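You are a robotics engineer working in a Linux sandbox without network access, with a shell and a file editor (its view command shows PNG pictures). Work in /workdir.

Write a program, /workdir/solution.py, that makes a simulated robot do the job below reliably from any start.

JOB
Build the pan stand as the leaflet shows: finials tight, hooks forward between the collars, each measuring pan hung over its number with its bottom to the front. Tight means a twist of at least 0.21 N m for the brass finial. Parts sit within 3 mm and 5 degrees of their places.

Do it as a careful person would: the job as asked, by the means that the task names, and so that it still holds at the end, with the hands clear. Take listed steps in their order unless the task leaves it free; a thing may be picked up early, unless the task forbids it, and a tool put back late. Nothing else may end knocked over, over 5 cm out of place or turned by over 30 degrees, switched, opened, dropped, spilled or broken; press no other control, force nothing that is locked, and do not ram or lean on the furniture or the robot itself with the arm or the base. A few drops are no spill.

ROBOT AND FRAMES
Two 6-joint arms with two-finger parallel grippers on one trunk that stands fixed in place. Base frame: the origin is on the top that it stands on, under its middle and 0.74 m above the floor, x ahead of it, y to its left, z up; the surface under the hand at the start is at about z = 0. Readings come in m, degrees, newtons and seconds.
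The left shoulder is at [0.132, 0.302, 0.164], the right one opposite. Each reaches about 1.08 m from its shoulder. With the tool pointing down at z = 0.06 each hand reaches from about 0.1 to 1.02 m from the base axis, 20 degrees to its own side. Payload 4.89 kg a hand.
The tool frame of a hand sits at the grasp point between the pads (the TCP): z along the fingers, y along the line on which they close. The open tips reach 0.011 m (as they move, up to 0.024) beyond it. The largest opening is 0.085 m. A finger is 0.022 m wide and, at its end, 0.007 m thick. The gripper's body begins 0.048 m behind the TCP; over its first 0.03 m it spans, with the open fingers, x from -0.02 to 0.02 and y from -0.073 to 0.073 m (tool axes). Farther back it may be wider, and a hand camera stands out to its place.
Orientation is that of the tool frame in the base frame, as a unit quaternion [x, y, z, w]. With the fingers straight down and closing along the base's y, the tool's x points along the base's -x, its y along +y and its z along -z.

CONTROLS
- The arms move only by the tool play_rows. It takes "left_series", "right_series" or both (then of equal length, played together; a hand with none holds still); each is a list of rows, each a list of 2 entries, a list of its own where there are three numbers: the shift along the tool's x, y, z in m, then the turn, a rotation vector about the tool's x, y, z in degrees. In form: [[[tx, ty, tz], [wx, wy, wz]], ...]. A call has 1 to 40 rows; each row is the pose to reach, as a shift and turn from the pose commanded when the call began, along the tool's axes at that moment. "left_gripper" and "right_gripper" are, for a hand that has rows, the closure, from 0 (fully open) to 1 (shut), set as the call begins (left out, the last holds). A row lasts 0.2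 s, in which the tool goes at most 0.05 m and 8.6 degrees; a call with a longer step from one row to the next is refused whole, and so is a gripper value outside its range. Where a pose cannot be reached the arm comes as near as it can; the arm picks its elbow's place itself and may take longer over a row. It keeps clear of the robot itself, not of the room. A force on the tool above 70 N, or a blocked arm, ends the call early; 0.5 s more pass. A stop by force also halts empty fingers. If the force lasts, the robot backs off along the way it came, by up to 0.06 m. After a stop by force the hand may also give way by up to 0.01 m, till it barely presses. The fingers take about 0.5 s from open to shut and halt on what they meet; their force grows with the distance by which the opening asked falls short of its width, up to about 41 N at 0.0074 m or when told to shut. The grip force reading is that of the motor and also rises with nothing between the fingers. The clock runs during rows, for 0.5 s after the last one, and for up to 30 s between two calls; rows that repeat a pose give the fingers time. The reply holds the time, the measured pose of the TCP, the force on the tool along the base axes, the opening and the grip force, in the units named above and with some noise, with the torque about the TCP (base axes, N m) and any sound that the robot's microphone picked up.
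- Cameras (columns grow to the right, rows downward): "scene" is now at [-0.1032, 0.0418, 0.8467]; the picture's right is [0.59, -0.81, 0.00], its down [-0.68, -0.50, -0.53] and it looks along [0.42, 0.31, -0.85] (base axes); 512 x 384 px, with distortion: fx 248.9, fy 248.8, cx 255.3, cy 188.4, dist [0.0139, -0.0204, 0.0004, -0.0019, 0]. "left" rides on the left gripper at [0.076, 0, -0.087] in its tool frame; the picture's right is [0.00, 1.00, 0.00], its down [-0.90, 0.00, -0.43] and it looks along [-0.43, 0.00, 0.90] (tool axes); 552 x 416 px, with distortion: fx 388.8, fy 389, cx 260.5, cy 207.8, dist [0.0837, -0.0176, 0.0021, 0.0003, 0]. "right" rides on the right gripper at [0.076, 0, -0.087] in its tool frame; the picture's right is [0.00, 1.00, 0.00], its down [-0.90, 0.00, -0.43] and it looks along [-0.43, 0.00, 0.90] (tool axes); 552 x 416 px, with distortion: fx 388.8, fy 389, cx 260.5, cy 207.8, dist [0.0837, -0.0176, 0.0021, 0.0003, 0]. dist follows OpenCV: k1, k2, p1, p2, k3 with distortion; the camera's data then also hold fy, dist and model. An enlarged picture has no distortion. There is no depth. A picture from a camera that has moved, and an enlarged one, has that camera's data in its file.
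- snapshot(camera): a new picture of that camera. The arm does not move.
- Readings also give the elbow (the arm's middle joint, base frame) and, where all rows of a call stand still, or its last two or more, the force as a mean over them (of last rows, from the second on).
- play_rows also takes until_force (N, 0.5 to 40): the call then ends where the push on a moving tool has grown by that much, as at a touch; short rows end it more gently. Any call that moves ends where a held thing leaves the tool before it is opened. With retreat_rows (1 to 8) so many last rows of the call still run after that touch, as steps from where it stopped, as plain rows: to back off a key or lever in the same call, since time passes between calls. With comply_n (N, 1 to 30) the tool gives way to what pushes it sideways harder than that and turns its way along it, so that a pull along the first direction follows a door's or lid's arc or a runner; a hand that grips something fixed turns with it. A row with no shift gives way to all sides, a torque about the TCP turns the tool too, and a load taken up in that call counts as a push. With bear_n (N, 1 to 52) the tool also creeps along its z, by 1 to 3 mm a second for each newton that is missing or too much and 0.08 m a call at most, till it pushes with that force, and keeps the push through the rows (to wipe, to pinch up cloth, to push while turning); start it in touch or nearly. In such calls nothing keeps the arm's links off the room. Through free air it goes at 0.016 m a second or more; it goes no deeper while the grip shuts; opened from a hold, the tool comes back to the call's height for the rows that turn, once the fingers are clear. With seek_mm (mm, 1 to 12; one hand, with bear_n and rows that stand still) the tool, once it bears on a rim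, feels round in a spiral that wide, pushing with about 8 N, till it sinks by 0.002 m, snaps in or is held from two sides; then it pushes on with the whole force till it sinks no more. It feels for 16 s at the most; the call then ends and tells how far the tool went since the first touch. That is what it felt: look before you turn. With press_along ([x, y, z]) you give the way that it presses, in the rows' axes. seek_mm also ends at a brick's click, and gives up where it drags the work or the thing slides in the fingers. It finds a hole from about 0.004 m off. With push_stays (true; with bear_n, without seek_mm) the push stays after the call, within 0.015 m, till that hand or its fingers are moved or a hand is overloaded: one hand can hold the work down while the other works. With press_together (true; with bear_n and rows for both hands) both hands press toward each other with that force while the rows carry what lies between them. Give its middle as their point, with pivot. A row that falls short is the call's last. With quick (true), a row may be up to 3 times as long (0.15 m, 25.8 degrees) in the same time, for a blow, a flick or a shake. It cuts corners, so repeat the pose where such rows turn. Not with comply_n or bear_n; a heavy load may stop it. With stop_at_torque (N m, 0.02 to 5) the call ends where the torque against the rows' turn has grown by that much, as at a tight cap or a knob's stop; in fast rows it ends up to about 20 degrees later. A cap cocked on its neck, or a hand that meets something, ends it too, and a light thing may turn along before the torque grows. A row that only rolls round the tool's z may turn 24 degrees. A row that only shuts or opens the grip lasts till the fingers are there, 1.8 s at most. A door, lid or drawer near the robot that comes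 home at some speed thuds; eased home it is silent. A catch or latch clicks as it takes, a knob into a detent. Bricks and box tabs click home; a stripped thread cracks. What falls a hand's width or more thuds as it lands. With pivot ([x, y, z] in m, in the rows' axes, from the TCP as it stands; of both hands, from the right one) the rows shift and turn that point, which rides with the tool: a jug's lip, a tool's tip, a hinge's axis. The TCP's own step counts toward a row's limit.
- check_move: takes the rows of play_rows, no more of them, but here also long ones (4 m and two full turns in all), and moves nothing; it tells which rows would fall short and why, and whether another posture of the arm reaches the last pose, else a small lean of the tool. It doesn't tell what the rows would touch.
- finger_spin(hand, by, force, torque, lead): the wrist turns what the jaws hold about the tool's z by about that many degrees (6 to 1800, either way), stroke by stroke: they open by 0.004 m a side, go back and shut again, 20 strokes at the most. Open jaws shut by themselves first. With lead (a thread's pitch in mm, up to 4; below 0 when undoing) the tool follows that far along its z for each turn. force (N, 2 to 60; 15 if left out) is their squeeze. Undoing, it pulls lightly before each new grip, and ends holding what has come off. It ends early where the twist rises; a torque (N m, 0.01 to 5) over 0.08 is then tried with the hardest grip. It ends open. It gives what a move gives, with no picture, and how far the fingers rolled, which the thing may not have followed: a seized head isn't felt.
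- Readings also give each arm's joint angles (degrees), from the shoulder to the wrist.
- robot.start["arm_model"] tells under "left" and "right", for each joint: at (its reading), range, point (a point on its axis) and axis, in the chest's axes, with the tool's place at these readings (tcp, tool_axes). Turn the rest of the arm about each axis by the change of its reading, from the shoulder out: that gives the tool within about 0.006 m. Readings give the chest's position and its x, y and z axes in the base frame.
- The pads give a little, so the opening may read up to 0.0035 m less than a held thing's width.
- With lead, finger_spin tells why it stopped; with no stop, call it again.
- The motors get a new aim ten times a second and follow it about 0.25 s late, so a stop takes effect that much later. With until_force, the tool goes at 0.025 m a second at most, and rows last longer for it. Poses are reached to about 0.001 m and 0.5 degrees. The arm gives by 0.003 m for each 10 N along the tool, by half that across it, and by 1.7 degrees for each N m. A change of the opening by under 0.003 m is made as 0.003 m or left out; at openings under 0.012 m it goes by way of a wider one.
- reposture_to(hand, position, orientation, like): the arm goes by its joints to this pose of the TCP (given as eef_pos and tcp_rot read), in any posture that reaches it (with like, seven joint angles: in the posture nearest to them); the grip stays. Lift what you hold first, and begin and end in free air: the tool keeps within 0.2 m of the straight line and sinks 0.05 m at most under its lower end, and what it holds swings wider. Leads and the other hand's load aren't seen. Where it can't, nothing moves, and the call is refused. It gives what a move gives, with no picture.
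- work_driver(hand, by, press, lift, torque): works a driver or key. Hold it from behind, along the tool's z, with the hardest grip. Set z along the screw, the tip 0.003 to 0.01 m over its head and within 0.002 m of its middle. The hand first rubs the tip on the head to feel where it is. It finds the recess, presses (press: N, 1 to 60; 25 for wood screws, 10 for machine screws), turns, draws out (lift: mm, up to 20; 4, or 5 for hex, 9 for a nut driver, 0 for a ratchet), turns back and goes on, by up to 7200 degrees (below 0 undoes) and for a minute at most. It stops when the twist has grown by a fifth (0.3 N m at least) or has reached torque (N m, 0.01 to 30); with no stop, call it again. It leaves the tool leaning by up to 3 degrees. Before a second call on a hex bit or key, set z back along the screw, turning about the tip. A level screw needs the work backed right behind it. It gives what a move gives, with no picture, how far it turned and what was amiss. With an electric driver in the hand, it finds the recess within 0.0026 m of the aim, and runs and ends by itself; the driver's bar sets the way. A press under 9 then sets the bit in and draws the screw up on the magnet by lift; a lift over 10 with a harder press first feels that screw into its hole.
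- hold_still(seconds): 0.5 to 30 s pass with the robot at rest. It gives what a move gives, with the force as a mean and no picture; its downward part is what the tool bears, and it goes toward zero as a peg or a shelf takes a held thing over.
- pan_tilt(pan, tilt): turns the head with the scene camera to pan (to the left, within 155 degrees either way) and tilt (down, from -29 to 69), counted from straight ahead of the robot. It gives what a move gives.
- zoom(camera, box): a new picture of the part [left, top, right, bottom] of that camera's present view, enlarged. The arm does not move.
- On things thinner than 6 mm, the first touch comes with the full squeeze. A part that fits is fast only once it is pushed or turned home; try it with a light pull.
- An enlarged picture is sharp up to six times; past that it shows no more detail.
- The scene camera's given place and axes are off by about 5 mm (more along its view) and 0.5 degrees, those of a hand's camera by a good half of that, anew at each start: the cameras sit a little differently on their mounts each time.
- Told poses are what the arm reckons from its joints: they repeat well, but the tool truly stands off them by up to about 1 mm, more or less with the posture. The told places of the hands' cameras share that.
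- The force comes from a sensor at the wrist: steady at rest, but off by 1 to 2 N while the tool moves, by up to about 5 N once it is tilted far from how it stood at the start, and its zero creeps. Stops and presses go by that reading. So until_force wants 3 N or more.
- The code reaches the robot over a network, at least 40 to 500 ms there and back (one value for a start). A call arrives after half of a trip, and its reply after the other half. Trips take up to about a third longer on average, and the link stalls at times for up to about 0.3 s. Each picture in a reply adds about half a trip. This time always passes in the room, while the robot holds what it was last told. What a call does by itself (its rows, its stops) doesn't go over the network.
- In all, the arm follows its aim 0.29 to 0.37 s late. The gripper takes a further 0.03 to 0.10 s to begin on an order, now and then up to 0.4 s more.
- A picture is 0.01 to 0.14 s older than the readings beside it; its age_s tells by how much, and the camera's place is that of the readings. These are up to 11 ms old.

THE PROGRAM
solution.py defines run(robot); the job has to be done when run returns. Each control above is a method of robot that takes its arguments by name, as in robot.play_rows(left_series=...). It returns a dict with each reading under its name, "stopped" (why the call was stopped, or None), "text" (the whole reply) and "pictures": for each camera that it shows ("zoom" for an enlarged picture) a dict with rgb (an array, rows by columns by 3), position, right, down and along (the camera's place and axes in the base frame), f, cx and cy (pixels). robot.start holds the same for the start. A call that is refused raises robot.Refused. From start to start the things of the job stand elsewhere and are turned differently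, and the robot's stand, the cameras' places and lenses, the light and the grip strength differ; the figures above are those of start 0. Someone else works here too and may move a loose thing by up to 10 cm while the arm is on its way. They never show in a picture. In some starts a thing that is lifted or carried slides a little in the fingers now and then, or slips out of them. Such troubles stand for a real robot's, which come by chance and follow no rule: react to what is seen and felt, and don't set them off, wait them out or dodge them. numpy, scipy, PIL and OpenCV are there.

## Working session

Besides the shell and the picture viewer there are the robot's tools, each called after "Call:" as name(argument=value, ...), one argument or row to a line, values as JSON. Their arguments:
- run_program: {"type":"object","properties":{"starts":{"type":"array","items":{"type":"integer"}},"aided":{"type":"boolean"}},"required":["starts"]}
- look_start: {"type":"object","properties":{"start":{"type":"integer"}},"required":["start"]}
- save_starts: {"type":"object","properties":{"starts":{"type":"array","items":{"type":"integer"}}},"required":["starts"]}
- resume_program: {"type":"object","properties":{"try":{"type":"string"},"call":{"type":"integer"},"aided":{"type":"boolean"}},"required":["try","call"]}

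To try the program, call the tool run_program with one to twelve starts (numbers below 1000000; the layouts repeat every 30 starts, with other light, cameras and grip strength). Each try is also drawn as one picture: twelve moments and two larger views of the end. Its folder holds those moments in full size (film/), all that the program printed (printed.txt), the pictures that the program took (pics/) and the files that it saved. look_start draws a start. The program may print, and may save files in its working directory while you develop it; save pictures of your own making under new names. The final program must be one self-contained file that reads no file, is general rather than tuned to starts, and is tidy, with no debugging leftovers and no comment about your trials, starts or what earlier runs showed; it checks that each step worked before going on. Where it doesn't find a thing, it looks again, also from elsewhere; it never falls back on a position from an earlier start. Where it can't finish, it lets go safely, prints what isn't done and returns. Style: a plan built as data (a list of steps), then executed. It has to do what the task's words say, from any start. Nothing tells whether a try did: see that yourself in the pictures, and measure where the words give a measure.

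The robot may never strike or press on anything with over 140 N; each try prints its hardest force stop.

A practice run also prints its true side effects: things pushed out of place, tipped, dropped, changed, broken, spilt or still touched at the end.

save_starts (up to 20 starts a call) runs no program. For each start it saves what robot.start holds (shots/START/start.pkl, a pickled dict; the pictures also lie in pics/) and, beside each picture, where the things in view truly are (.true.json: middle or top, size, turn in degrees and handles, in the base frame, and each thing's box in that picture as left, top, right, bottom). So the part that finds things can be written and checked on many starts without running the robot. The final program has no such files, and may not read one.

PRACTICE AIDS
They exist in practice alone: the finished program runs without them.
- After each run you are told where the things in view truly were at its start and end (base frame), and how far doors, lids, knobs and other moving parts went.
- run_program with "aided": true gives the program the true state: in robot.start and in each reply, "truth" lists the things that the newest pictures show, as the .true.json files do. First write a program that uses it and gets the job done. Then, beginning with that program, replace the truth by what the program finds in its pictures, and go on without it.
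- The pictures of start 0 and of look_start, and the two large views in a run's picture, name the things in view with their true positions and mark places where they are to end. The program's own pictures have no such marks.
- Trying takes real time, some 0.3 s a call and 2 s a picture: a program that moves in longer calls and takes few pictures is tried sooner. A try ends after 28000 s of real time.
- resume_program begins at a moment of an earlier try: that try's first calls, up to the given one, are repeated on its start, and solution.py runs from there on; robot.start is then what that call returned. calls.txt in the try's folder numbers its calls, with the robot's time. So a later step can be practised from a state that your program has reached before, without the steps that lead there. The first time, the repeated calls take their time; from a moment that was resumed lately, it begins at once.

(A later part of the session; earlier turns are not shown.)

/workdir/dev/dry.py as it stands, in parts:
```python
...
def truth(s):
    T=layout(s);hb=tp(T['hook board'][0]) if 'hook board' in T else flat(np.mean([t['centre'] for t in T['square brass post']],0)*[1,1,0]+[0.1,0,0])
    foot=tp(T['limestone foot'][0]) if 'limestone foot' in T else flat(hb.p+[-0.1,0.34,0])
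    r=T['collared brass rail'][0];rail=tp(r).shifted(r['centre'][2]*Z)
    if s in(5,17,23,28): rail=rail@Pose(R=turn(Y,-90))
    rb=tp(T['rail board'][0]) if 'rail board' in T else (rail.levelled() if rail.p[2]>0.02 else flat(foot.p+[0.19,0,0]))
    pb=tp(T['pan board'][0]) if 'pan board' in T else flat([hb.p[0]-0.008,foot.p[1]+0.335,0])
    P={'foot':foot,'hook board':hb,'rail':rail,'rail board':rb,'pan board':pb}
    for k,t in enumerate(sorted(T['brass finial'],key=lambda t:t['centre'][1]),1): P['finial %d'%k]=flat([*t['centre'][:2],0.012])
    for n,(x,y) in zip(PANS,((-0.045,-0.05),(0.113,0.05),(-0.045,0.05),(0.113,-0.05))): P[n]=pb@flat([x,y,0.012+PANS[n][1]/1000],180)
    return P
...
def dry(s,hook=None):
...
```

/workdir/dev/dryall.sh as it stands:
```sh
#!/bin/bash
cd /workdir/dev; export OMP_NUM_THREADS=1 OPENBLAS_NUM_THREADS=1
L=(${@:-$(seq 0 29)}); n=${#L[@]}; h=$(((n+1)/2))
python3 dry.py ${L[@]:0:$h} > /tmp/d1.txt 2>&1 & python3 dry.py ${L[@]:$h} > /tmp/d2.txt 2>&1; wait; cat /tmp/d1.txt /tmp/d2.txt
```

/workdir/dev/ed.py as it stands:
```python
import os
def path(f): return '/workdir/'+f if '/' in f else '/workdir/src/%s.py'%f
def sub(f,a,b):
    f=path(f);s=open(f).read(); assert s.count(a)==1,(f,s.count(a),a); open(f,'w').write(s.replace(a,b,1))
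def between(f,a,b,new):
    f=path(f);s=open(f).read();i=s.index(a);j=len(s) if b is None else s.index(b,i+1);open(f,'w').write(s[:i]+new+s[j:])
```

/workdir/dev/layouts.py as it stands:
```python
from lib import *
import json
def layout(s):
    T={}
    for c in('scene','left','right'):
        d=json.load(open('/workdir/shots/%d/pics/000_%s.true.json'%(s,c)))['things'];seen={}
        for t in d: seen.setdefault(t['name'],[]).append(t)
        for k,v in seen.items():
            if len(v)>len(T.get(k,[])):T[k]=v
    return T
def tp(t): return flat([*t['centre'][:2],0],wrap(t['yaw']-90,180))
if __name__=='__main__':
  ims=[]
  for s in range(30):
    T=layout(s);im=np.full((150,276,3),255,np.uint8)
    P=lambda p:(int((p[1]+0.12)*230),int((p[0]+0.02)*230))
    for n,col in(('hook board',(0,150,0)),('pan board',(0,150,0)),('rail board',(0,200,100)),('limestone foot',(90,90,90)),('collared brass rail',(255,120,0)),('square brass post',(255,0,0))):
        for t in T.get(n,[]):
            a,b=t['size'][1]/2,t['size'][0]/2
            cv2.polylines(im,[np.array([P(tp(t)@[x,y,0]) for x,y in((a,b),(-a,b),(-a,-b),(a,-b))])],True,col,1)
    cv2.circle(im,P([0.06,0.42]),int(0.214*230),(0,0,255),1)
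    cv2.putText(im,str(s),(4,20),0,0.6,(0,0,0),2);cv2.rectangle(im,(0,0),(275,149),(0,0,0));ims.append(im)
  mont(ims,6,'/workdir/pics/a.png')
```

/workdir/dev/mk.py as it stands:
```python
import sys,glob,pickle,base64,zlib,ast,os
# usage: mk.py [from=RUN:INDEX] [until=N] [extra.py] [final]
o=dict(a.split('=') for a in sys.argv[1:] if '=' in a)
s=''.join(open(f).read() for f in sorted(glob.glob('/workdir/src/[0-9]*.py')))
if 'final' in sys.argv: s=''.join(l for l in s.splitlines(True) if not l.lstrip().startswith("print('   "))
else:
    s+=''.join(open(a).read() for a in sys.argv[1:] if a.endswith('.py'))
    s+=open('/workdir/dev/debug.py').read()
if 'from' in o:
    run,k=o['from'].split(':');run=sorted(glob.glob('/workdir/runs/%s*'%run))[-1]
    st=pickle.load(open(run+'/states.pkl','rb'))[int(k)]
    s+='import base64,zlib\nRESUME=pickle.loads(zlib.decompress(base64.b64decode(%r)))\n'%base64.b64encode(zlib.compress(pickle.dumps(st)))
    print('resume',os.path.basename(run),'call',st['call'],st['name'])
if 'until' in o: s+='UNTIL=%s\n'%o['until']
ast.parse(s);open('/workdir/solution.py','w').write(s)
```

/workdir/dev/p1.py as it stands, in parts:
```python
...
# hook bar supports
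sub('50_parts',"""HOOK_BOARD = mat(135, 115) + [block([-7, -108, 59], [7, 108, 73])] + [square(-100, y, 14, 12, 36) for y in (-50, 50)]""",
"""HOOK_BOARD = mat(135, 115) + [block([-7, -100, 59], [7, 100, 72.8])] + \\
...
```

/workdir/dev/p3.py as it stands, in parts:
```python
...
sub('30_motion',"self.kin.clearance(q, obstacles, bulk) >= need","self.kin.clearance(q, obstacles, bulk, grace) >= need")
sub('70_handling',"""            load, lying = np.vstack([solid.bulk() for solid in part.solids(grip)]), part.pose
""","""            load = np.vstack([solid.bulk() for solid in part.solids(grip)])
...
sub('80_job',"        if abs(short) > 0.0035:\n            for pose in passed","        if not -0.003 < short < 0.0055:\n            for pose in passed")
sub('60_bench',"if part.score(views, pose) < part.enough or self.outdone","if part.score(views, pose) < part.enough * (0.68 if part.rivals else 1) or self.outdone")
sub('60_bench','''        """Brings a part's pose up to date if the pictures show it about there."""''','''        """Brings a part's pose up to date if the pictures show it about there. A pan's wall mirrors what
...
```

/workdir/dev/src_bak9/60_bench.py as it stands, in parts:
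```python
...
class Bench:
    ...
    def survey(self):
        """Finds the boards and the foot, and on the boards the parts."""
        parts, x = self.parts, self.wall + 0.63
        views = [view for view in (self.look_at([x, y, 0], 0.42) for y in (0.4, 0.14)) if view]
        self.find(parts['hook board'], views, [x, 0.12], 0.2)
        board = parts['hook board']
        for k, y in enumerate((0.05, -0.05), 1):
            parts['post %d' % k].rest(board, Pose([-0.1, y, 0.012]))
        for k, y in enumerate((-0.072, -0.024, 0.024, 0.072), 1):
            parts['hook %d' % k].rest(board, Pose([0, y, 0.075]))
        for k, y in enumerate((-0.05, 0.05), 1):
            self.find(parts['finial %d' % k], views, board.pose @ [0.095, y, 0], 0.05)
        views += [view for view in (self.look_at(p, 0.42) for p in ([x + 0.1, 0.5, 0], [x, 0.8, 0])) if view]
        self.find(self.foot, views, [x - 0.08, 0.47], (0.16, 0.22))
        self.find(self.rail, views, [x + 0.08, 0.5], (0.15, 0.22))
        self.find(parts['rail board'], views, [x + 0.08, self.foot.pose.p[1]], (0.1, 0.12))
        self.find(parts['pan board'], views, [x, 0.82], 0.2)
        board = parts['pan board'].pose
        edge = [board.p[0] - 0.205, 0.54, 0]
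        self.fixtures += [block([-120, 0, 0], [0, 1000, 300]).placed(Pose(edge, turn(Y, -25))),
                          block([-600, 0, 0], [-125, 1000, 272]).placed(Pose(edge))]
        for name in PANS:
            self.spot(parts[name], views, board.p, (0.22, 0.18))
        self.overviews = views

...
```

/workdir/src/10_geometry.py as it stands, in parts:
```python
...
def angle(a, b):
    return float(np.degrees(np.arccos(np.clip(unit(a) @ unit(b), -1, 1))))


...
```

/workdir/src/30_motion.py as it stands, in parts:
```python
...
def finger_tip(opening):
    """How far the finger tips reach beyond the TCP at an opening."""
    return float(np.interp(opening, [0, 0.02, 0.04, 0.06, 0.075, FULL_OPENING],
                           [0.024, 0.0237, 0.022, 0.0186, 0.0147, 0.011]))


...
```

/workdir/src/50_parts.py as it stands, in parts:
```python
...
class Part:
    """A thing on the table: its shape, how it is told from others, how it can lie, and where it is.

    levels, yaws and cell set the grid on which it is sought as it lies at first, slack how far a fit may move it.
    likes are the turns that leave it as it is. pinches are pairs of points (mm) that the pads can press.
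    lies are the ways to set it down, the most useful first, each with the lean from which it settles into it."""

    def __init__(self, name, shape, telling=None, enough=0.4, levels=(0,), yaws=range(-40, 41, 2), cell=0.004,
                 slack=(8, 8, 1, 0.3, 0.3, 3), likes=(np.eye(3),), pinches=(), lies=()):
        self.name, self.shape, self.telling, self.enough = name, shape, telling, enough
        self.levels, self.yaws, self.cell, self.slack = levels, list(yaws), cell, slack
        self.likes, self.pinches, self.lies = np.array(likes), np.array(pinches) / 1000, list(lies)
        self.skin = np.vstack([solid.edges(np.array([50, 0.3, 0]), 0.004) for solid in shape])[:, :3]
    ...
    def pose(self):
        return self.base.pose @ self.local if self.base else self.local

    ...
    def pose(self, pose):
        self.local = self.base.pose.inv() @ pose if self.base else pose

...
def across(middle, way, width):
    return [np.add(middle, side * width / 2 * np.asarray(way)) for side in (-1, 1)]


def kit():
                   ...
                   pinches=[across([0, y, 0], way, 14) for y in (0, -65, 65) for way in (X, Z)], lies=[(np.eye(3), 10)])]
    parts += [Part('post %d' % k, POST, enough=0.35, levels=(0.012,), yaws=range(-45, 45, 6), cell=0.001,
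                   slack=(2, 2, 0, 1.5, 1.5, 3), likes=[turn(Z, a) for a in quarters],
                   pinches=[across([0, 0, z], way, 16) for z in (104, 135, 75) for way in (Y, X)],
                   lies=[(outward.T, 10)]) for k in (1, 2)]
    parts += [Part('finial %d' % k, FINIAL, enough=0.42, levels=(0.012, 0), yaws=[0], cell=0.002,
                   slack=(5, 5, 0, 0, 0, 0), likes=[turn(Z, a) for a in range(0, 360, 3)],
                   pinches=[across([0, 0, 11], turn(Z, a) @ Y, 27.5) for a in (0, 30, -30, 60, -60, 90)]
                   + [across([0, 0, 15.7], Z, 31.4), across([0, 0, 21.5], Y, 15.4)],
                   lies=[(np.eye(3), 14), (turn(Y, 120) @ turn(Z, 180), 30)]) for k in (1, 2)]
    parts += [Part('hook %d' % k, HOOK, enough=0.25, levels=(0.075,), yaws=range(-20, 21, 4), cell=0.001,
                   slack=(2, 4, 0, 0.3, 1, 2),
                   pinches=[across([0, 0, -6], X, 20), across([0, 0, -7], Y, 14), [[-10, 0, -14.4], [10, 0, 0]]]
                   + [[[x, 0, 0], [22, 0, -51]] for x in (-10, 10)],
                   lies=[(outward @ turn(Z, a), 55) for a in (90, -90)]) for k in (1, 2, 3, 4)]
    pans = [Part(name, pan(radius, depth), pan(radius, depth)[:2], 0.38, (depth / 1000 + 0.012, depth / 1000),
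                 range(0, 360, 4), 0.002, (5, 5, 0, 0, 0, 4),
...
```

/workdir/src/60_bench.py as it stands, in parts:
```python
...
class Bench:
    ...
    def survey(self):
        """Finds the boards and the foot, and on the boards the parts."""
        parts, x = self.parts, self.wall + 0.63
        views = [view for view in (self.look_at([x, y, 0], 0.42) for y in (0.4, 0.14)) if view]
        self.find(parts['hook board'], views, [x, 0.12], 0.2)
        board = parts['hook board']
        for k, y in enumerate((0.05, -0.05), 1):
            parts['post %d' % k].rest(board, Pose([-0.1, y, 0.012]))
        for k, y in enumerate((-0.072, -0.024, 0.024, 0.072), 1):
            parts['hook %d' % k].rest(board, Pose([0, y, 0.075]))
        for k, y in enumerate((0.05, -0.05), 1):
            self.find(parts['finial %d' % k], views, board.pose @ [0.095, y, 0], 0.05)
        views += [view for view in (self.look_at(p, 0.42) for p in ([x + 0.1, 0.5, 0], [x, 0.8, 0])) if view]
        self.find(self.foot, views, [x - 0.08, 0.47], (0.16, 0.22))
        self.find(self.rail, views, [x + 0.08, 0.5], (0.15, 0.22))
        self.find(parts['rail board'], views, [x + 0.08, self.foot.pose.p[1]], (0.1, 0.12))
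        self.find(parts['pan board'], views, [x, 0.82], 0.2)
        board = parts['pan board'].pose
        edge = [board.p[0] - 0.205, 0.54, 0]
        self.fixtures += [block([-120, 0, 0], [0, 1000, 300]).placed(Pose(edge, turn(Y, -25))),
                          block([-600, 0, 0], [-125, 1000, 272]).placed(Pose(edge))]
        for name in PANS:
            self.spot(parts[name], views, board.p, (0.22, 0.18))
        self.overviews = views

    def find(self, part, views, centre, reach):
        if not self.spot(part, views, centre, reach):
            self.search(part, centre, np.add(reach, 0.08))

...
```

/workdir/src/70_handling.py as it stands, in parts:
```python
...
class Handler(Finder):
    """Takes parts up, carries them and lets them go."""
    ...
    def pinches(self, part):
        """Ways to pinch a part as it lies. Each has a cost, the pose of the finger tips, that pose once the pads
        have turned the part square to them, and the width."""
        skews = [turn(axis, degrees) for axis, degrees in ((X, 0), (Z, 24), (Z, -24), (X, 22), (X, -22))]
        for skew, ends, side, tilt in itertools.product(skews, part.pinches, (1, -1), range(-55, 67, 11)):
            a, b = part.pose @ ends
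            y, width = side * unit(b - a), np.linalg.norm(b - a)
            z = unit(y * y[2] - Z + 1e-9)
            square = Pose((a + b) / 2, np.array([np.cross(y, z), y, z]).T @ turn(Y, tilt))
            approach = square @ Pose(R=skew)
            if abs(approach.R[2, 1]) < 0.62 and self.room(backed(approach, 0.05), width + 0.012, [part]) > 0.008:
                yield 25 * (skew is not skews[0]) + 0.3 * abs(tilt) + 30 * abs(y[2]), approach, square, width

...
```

```bash
cd /workdir/dev; sed -i "s/key=lambda t:t\['centre'\]\[1\]),1): P\['finial/key=lambda t:-t['centre'][1]),1): P['finial/" dry.py; tail -n +71 dry.py | head -40; time ./dryall.sh 2>&1 | cut -c1-220
```

```text
_choose=Handler.choose;WHY=['']
def choose(b,part,grips,goals=(),but=(),pose=None):
    c=_choose(b,part,grips,goals,but,pose)
    if c is None and VERBOSE and pose is None:
        def room(g,o): return min([b.room(part.pose@g,o,[part]),b.room(backed(part.pose@g,HOVER),o)]+[b.room(x@g,o,[part,*but]) for x in goals])
        g,o=max(grips,key=lambda go:room(*go))
        WHY[0]='%s at %s wall %.3f tool %s: '%(part.name,part.pose.p,b.wall,(part.pose@g).R[:,2])+' | '.join([blame(b,part.pose@g,o,[part]),blame(b,backed(part.pose@g,HOVER),o)]+[blame(b,x@g,o,[part,*but]) for x in goals])+(' foot %s'%b.foot.pose.p[:2])
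    return c
Handler.choose=choose;VERBOSE=os.environ.get('V')
def dry(s,hook=None):
    P=truth(s);robot=Dry(pickle.load(open('/workdir/shots/%d/start.pkl'%s,'rb')));robot.log=[];patch(P,robot);fails=[]
    def execute(b,plan):
        robot.b=b
        for name,need,step,*a in plan:
            robot.step=name;t=time.time()
            try:
                if hook: hook(b,name,P)
                step(*a)
                if name[:4]=='look' and len(b.before)<6: fails.append('views %d'%len(b.before))
            except Trouble as e:
                fails.append('%s: %s'%(name,e) if not VERBOSE else '' if fails and 'pan' in name and 'hook' in ''.join(fails) else '\n    %s: %s'%(name,WHY[0] if 'no room' in str(e) or 'no place' in str(e) else e))
                if b.held: b.held.pose=Pose([5,5,5]);b.held=b.grip=b.hand.load=None
                if not name.startswith(('hook','fin')) and 'pan' not in name: break
            if time.time()-t>25: fails.append('%s slow %.0f'%(name,time.time()-t))
    G['execute']=execute
    with contextlib.redirect_stdout(io.StringIO()): G['run'](robot)
    return robot,fails,P
if __name__=='__main__':
    for s in map(int,sys.argv[1:]):
        t=time.time();r,fails,P=dry(s);b=r.b
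        print(s,'%.0fs rows %d'%(time.time()-t,r.rows),'worst %.0f %s'%(r.worst[0]*1000,r.worst[1]),'move',np.round((b.foot.pose.p-P['foot'].p)[:2]*1000),'%.0f'%b.foot.pose.yaw,'takes',len(r.log),r.moves,'board',np.round(b.parts['rail board'].pose.gap(P['rail board']),3),'edge',{k:round(v*1000) for k,v in r.edge.items()},'high',{k:sum(v) for k,v in r.high.items()},*fails,flush=True)
0 11s rows 3552 worst 13 finial 2 move [75. -3.] 0 takes 16 [] board [0.005 3.   ] edge {'post': 180, 'rail': 105, 'fini': 84, 'hook': 39, 'm': 117} high {'post': np.int64(165), 'rail': np.int64(38), 'fini': np.int64(65)
1 15s rows 3859 worst 13 hook 1 move [60.  0.] 8 takes 16 ['Lrail', 'Lfinial 1'] board [0. 0.] edge {'rail': 103, 'post': 203, 'fini': 59, 'hook': 48, 'm': 123} high {'rail': np.int64(38), 'post': np.int64(158), 'fini': 
2 15s rows 3626 worst 13 hook 1 move [60.  3.] 9 takes 15 ['Lfinial 1'] board [0. 0.] edge {'post': 211, 'rail': 114, 'fini': 60, 'hook': 59, 'm': 111} high {'post': np.int64(159), 'rail': np.int64(38), 'fini': np.int64(
3 15s rows 3894 worst 13 hook 4 move [75.  0.] 3 takes 16 ['Lrail', 'Lfinial 1'] board [0.02 0.  ] edge {'rail': 120, 'post': 207, 'fini': 81, 'hook': 41, 'm': 109} high {'rail': np.int64(38), 'post': np.int64(158), 'fin
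4 12s rows 3661 worst 10 finial 1 move [ 60. -24.] -2 takes 15 ['Lrail'] board [0. 0.] edge {'rail': 129, 'post': 189, 'fini': 76, 'hook': 46, 'm': 124} high {'rail': np.int64(38), 'post': np.int64(160), 'fini': np.int64
5 16s rows 3879 worst 12 finial 2 move [75. -6.] 2 takes 16 ['Lrail', 'Lfinial 1'] board [0. 0.] edge {'rail': 120, 'post': 190, 'fini': 85, 'hook': 46, 'm': 111} high {'rail': np.int64(51), 'post': np.int64(163), 'fini'
6 17s rows 3794 worst 12 hook 1 move [60. -9.] 6 takes 15 ['Lrail', 'Lfinial 1'] board [0. 0.] edge {'rail': 116, 'post': 209, 'fini': 59, 'hook': 50, 'm': 123} high {'rail': np.int64(38), 'post': np.int64(158), 'fini': 
7 14s rows 3751 worst 13 hook 2 move [120.  -3.] 6 takes 16 ['Lfinial 1'] board [ 0.015 12.   ] edge {'post': 203, 'rail': 123, 'fini': 58, 'hook': 42, 'm': 117} high {'post': np.int64(161), 'rail': np.int64(38), 'fini':
8 12s rows 3805 worst 13 hook 4 move [90. -0.] -1 takes 16 ['Lrail'] board [0.03 0.  ] edge {'rail': 112, 'post': 179, 'fini': 76, 'hook': 33, 'm': 111} high {'rail': np.int64(38), 'post': np.int64(164), 'fini': np.int64
9 13s rows 3539 worst 9 finial 1 move [98. -0.] -1 takes 16 [] board [0.005 6.   ] edge {'post': 176, 'rail': 115, 'fini': 62, 'hook': 30, 'm': 108} high {'post': np.int64(164), 'rail': np.int64(38), 'fini': np.int64(64)
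10 15s rows 3607 worst 12 rail move [60.  6.] 5 takes 16 ['Lfinial 1'] board [0. 0.] edge {'post': 207, 'rail': 130, 'fini': 59, 'hook': 45, 'm': 117} high {'post': np.int64(157), 'rail': np.int64(38), 'fini': np.int64(6
11 20s rows 3703 worst 13 hook 4 move [ 30. -21.] 10 takes 14 ['Lrail', 'Lfinial 1'] board [0. 0.] edge {'rail': 76, 'post': 207, 'fini': 58, 'hook': 79, 'm': 124} high {'rail': np.int64(38), 'post': np.int64(158), 'fini
12 15s rows 3671 worst 13 finial 1 move [60. -0.] 10 takes 16 ['Lfinial 1'] board [ 0.015 21.   ] edge {'post': 211, 'rail': 122, 'fini': 58, 'hook': 61, 'm': 135} high {'post': np.int64(158), 'rail': np.int64(38), 'fini
13 20s rows 3735 worst 12 finial 1 move [60.  3.] 7 takes 16 ['Lfinial 1'] board [ 0.005 12.   ] edge {'post': 189, 'rail': 120, 'fini': 92, 'hook': 90, 'm': 144} high {'post': np.int64(168), 'rail': np.int64(38), 'fini'
14 16s rows 3703 worst 11 80 ml pan move [105.  15.] -2 takes 16 ['Lfinial 1'] board [ 0.03 21.  ] edge {'post': 172, 'rail': 92, 'fini': 59, 'hook': 29, 'm': 107} high {'post': np.int64(166), 'rail': np.int64(38), 'fini
15 14s rows 3650 worst 12 hook 4 move [75.  6.] 8 takes 15 ['Lfinial 1'] board [0. 0.] edge {'post': 209, 'rail': 122, 'fini': 60, 'hook': 55, 'm': 120} high {'post': np.int64(161), 'rail': np.int64(38), 'fini': np.int64
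16 18s rows 3586 worst 13 looking round move [60. -3.] 9 takes 15 ['Lfinial 1'] board [0. 0.] edge {'post': 210, 'rail': 77, 'fini': 59, 'hook': 76, 'm': 124} high {'post': np.int64(160), 'rail': np.int64(41), 'fini': np
17 15s rows 3613 worst 13 finial 1 move [68. 33.] 7 takes 15 ['Lfinial 1'] board [0. 0.] edge {'post': 207, 'rail': 57, 'fini': 60, 'hook': 50, 'm': 125} high {'post': np.int64(163), 'rail': np.int64(44), 'fini': np.int6
18 15s rows 3650 worst 12 hook 1 move [45. -6.] 14 takes 15 ['Lfinial 1'] board [0. 0.] edge {'post': 227, 'rail': 126, 'fini': 87, 'hook': 106, 'm': 151} high {'post': np.int64(158), 'rail': np.int64(41), 'fini': np.int
19 15s rows 3563 worst 8 finial 1 move [75.  3.] -1 takes 16 ['Lfinial 1'] board [0. 0.] edge {'post': 180, 'rail': 86, 'fini': 79, 'hook': 34, 'm': 112} high {'post': np.int64(161), 'rail': np.int64(38), 'fini': np.int6
20 25s rows 4158 worst 10 80 ml pan move [90. 12.] -5 takes 16 ['Lrail', 'Lfinial 1', 'L80 ml pan'] board [0.025 3.   ] edge {'rail': 103, 'post': 183, 'fini': 58, 'hook': 51, 'm': 99} high {'rail': np.int64(38), 'post':
21 15s rows 3899 worst 13 finial 1 move [90. -3.] -4 takes 16 ['Lrail', 'Lfinial 1'] board [0. 3.] edge {'rail': 104, 'post': 189, 'fini': 62, 'hook': 33, 'm': 103} high {'rail': np.int64(38), 'post': np.int64(161), 'fin
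22 23s rows 3989 worst 10 80 ml pan move [60. -0.] 2 takes 15 ['Lrail', 'Lfinial 1', 'L80 ml pan'] board [0. 0.] edge {'rail': 98, 'post': 182, 'fini': 75, 'hook': 37, 'm': 121} high {'rail': np.int64(38), 'post': np.int
23 11s rows 3490 worst 10 rail move [90.  0.] 0 takes 15 [] board [0. 0.] edge {'post': 178, 'rail': 57, 'fini': 73, 'hook': 35, 'm': 114} high {'post': np.int64(163), 'rail': np.int64(52), 'fini': np.int64(65), 'hook': 
24 10s rows 3457 worst 14 post 2 move [60.  0.] -2 takes 15 [] board [0. 0.] edge {'post': 176, 'rail': 91, 'fini': 63, 'hook': 33, 'm': 111} high {'post': np.int64(164), 'rail': np.int64(38), 'fini': np.int64(65), 'hook
25 14s rows 3633 worst 14 finial 2 move [90.  0.] 5 takes 16 ['Lfinial 1'] board [0. 0.] edge {'post': 202, 'rail': 88, 'fini': 58, 'hook': 40, 'm': 112} high {'post': np.int64(159), 'rail': np.int64(38), 'fini': np.int6
26 13s rows 3608 worst 8 finial 1 move [90.  6.] 11 takes 15 ['Lfinial 1'] board [0. 0.] edge {'post': 204, 'rail': 101, 'fini': 77, 'hook': 57, 'm': 130} high {'post': np.int64(165), 'rail': np.int64(38), 'fini': np.int
27 14s rows 3705 worst 13 hook 3 move [ 75. -12.] -3 takes 17 ['Lfinial 1'] board [0.015 9.   ] edge {'post': 196, 'rail': 115, 'fini': 66, 'hook': 35, 'm': 112} high {'post': np.int64(161), 'rail': np.int64(38), 'fini':
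28 11s rows 3427 worst 8 finial 1 move [ 60. -30.] -2 takes 15 [] board [0. 0.] edge {'post': 183, 'rail': 60, 'fini': 70, 'hook': 41, 'm': 118} high {'post': np.int64(160), 'rail': np.int64(44), 'fini': np.int64(65), 'h
29 16s rows 3776 worst 13 hook 2 move [105.   0.] -1 takes 17 ['Lfinial 1'] board [0.035 0.   ] edge {'post': 179, 'rail': 118, 'fini': 78, 'hook': 33, 'm': 111} high {'post': np.int64(161), 'rail': np.int64(38), 'fini':
real	3m46.560s
user	7m27.843s
sys	0m1.688s
```

```bash
cd /workdir/dev; cat > r9.py <<'E'
import dry,sys
from dry import *
_m=Handler.move
def move(b,part,tool,grip,width,opening,lift,pose,place):
    if 'fin' in part.name: OUT.append('w %.0f o %.0f tilt %.0f tipz %.1f to %s lean %.0f'%(width*1000,opening*1000,angle(tool.R[:,2],-Z),(tool@[0,0,finger_tip(width)])[2]*1000-12,np.round((pose.p-part.pose.p)*1000),angle(pose.R[:,2],Z)))
    return _m(b,part,tool,grip,width,opening,lift,pose,place)
Handler.move=move
for s in map(int,sys.argv[1:]):
    OUT=[];r,f,P=dry(s);print(s,OUT,f,flush=True)
E
export OMP_NUM_THREADS=1; (python3 r9.py 1 2 3 5 6 7 10 11 12 13 14 > /tmp/a1 &  python3 r9.py 15 16 17 18 19 20 21 22 25 26 27 29 > /tmp/a2; wait); cat /tmp/a1 /tmp/a2
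```

```text
1 ['w 15 o 31 tilt 0 tipz 21.5 to [ -16. -251.  -12.] lean 0'] []
2 ['w 28 o 44 tilt 11 tipz 3.1 to [ -17. -241.  -12.] lean 0'] []
3 ['w 28 o 44 tilt 11 tipz 8.5 to [   1. -235.  -12.] lean 0'] []
5 ['w 15 o 31 tilt 0 tipz 16.5 to [ -12. -247.  -12.] lean 0'] []
6 ['w 28 o 44 tilt 11 tipz 3.1 to [ -12. -248.  -12.] lean 0'] []
7 ['w 28 o 44 tilt 11 tipz 3.1 to [ -19. -237.  -12.] lean 0'] []
10 ['w 15 o 31 tilt 0 tipz 13.5 to [ -17. -240.  -12.] lean 0'] []
11 ['w 28 o 44 tilt 11 tipz 6.1 to [ -21. -231.  -12.] lean 0'] ['views 4']
12 ['w 28 o 44 tilt 11 tipz 3.1 to [ -19. -232.  -12.] lean 0'] []
13 ['w 28 o 44 tilt 11 tipz 5.5 to [  -4. -238.  -12.] lean 0'] ['views 5']
14 ['w 28 o 44 tilt 11 tipz 3.1 to [ -14. -245.  -12.] lean 0'] []
15 ['w 28 o 44 tilt 11 tipz 10.4 to [  -3. -247.  -12.] lean 0'] []
16 ['w 27 o 43 tilt 11 tipz 3.1 to [ -19. -236.  -12.] lean 0'] ['views 5']
17 ['w 28 o 44 tilt 11 tipz 3.1 to [ -14. -245.  -12.] lean 0'] []
18 ['w 28 o 44 tilt 11 tipz 3.1 to [ -11. -208.  -12.] lean 0'] []
19 ['w 15 o 31 tilt 0 tipz 13.5 to [ -5. -20.  -0.] lean 0'] []
20 ['w 27 o 44 tilt 11 tipz 2.6 to [ -15. -245.  -12.] lean 0'] []
21 ['w 28 o 44 tilt 0 tipz 11.0 to [ -3. -21.  -0.] lean 0'] []
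22 ['w 28 o 44 tilt 11 tipz 8.0 to [ -19. -237.  -12.] lean 0'] ['views 5']
25 ['w 15 o 31 tilt 0 tipz 13.5 to [ -18. -238.  -12.] lean 0'] []
26 ['w 28 o 44 tilt 11 tipz 3.1 to [  5. -38.  -0.] lean 0'] []
27 ['w 15 o 31 tilt 0 tipz 21.5 to [ 21. -22.  -0.] lean 0'] []
29 ['w 15 o 31 tilt 0 tipz 16.5 to [ -15. -243.  -12.] lean 0'] []
```

```bash
cd /workdir/dev; cat > e6.py <<'E'
from ed import *
sub('50_parts',"across([0, 0, 21.5], Y, 15.4)","across([0, 0, 24], Y, 15.4)")
sub('50_parts',"pinches are pairs of points (mm) that the pads can press.","pinches are pairs of points (mm) for the pads, the best first.")
sub('60_bench',"enumerate((0.05, -0.05), 1):\n            self.find(parts['finial","enumerate((-0.05, 0.05), 1):\n            self.find(parts['finial")
sub('70_handling',"for skew, ends, side, tilt in itertools.product(skews, part.pinches, (1, -1), range(-55, 67, 11)):","for skew, (rank, ends), side, tilt in itertools.product(skews, enumerate(part.pinches), (1, -1), range(-55, 67, 11)):")
sub('70_handling',"yield 25 * (skew is not skews[0]) + 0.3 * abs(tilt) + 30 * abs(y[2]), approach, square, width","yield 25 * (skew is not skews[0]) + 1.2 * rank + 0.3 * abs(tilt) + 30 * abs(y[2]), approach, square, width")
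E
python3 e6.py; sed -i "s/key=lambda t:-t\['centre'\]\[1\]),1): P\['finial/key=lambda t:t['centre'][1]),1): P['finial/" dry.py
export OMP_NUM_THREADS=1; (python3 r9.py $(seq 0 14) > /tmp/a1 &  python3 r9.py $(seq 15 29) > /tmp/a2; wait); cat /tmp/a1 /tmp/a2
```

```text
0 [] []
1 ['w 28 o 44 tilt 11 tipz 3.1 to [  -4. -101.   -0.] lean 0'] []
2 ['w 28 o 44 tilt 11 tipz 3.1 to [ -5. -91.  -0.] lean 0'] []
3 ['w 28 o 44 tilt 11 tipz 3.1 to [ 13. -85.  -0.] lean 0'] []
4 [] []
5 ['w 28 o 44 tilt 11 tipz 3.1 to [  3. -89.  -0.] lean 0'] []
6 ['w 28 o 44 tilt 11 tipz 3.1 to [  3. -90.  -0.] lean 0'] []
7 ['w 28 o 44 tilt 11 tipz 3.1 to [ -8. -90.  -0.] lean 0'] []
8 [] []
9 [] []
10 ['w 28 o 44 tilt 11 tipz 3.1 to [ -5. -90.  -0.] lean 0'] []
11 ['w 27 o 44 tilt 11 tipz 3.1 to [-13. -89.  -0.] lean 0'] ['views 4']
12 ['w 28 o 44 tilt 11 tipz 3.1 to [ -7. -82.  -0.] lean 0'] []
13 ['w 27 o 43 tilt 11 tipz 3.1 to [  9. -85.  -0.] lean 0'] ['views 5']
14 ['w 28 o 44 tilt 11 tipz 3.1 to [ -0. -90.  -0.] lean 0'] []
15 ['w 28 o 44 tilt 11 tipz 3.1 to [   7. -102.   -0.] lean 0'] []
16 ['w 27 o 43 tilt 11 tipz 3.1 to [ -9. -91.  -0.] lean 0'] ['views 5']
17 ['w 28 o 44 tilt 11 tipz 3.1 to [ -0. -90.  -0.] lean 0'] []
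18 ['w 27 o 44 tilt 11 tipz 3.1 to [ -5. -70.  -0.] lean 0'] []
19 ['w 28 o 44 tilt 11 tipz 3.1 to [ -5. -90.  -0.] lean 0'] []
20 ['w 27 o 43 tilt 11 tipz 3.1 to [ -1. -90.  -0.] lean 0'] []
21 ['w 28 o 44 tilt 0 tipz 11.0 to [  1. -91.  -0.] lean 0'] []
22 ['w 27 o 43 tilt 11 tipz 3.1 to [ -8. -90.  -0.] lean 0'] ['views 5']
23 [] []
24 [] []
25 ['w 28 o 44 tilt 11 tipz 3.1 to [ -7. -90.  -0.] lean 0'] []
26 ['w 28 o 44 tilt 11 tipz 3.1 to [  -4. -108.   -0.] lean 0'] []
27 ['w 27 o 44 tilt 11 tipz 3.1 to [ 15. -92.  -0.] lean 0'] []
28 [] []
29 ['w 28 o 44 tilt 11 tipz 3.1 to [ -2. -90.  -0.] lean 0'] []
```

```bash
cd /workdir/dev; python3 mk.py
```

```text
(no output)
```

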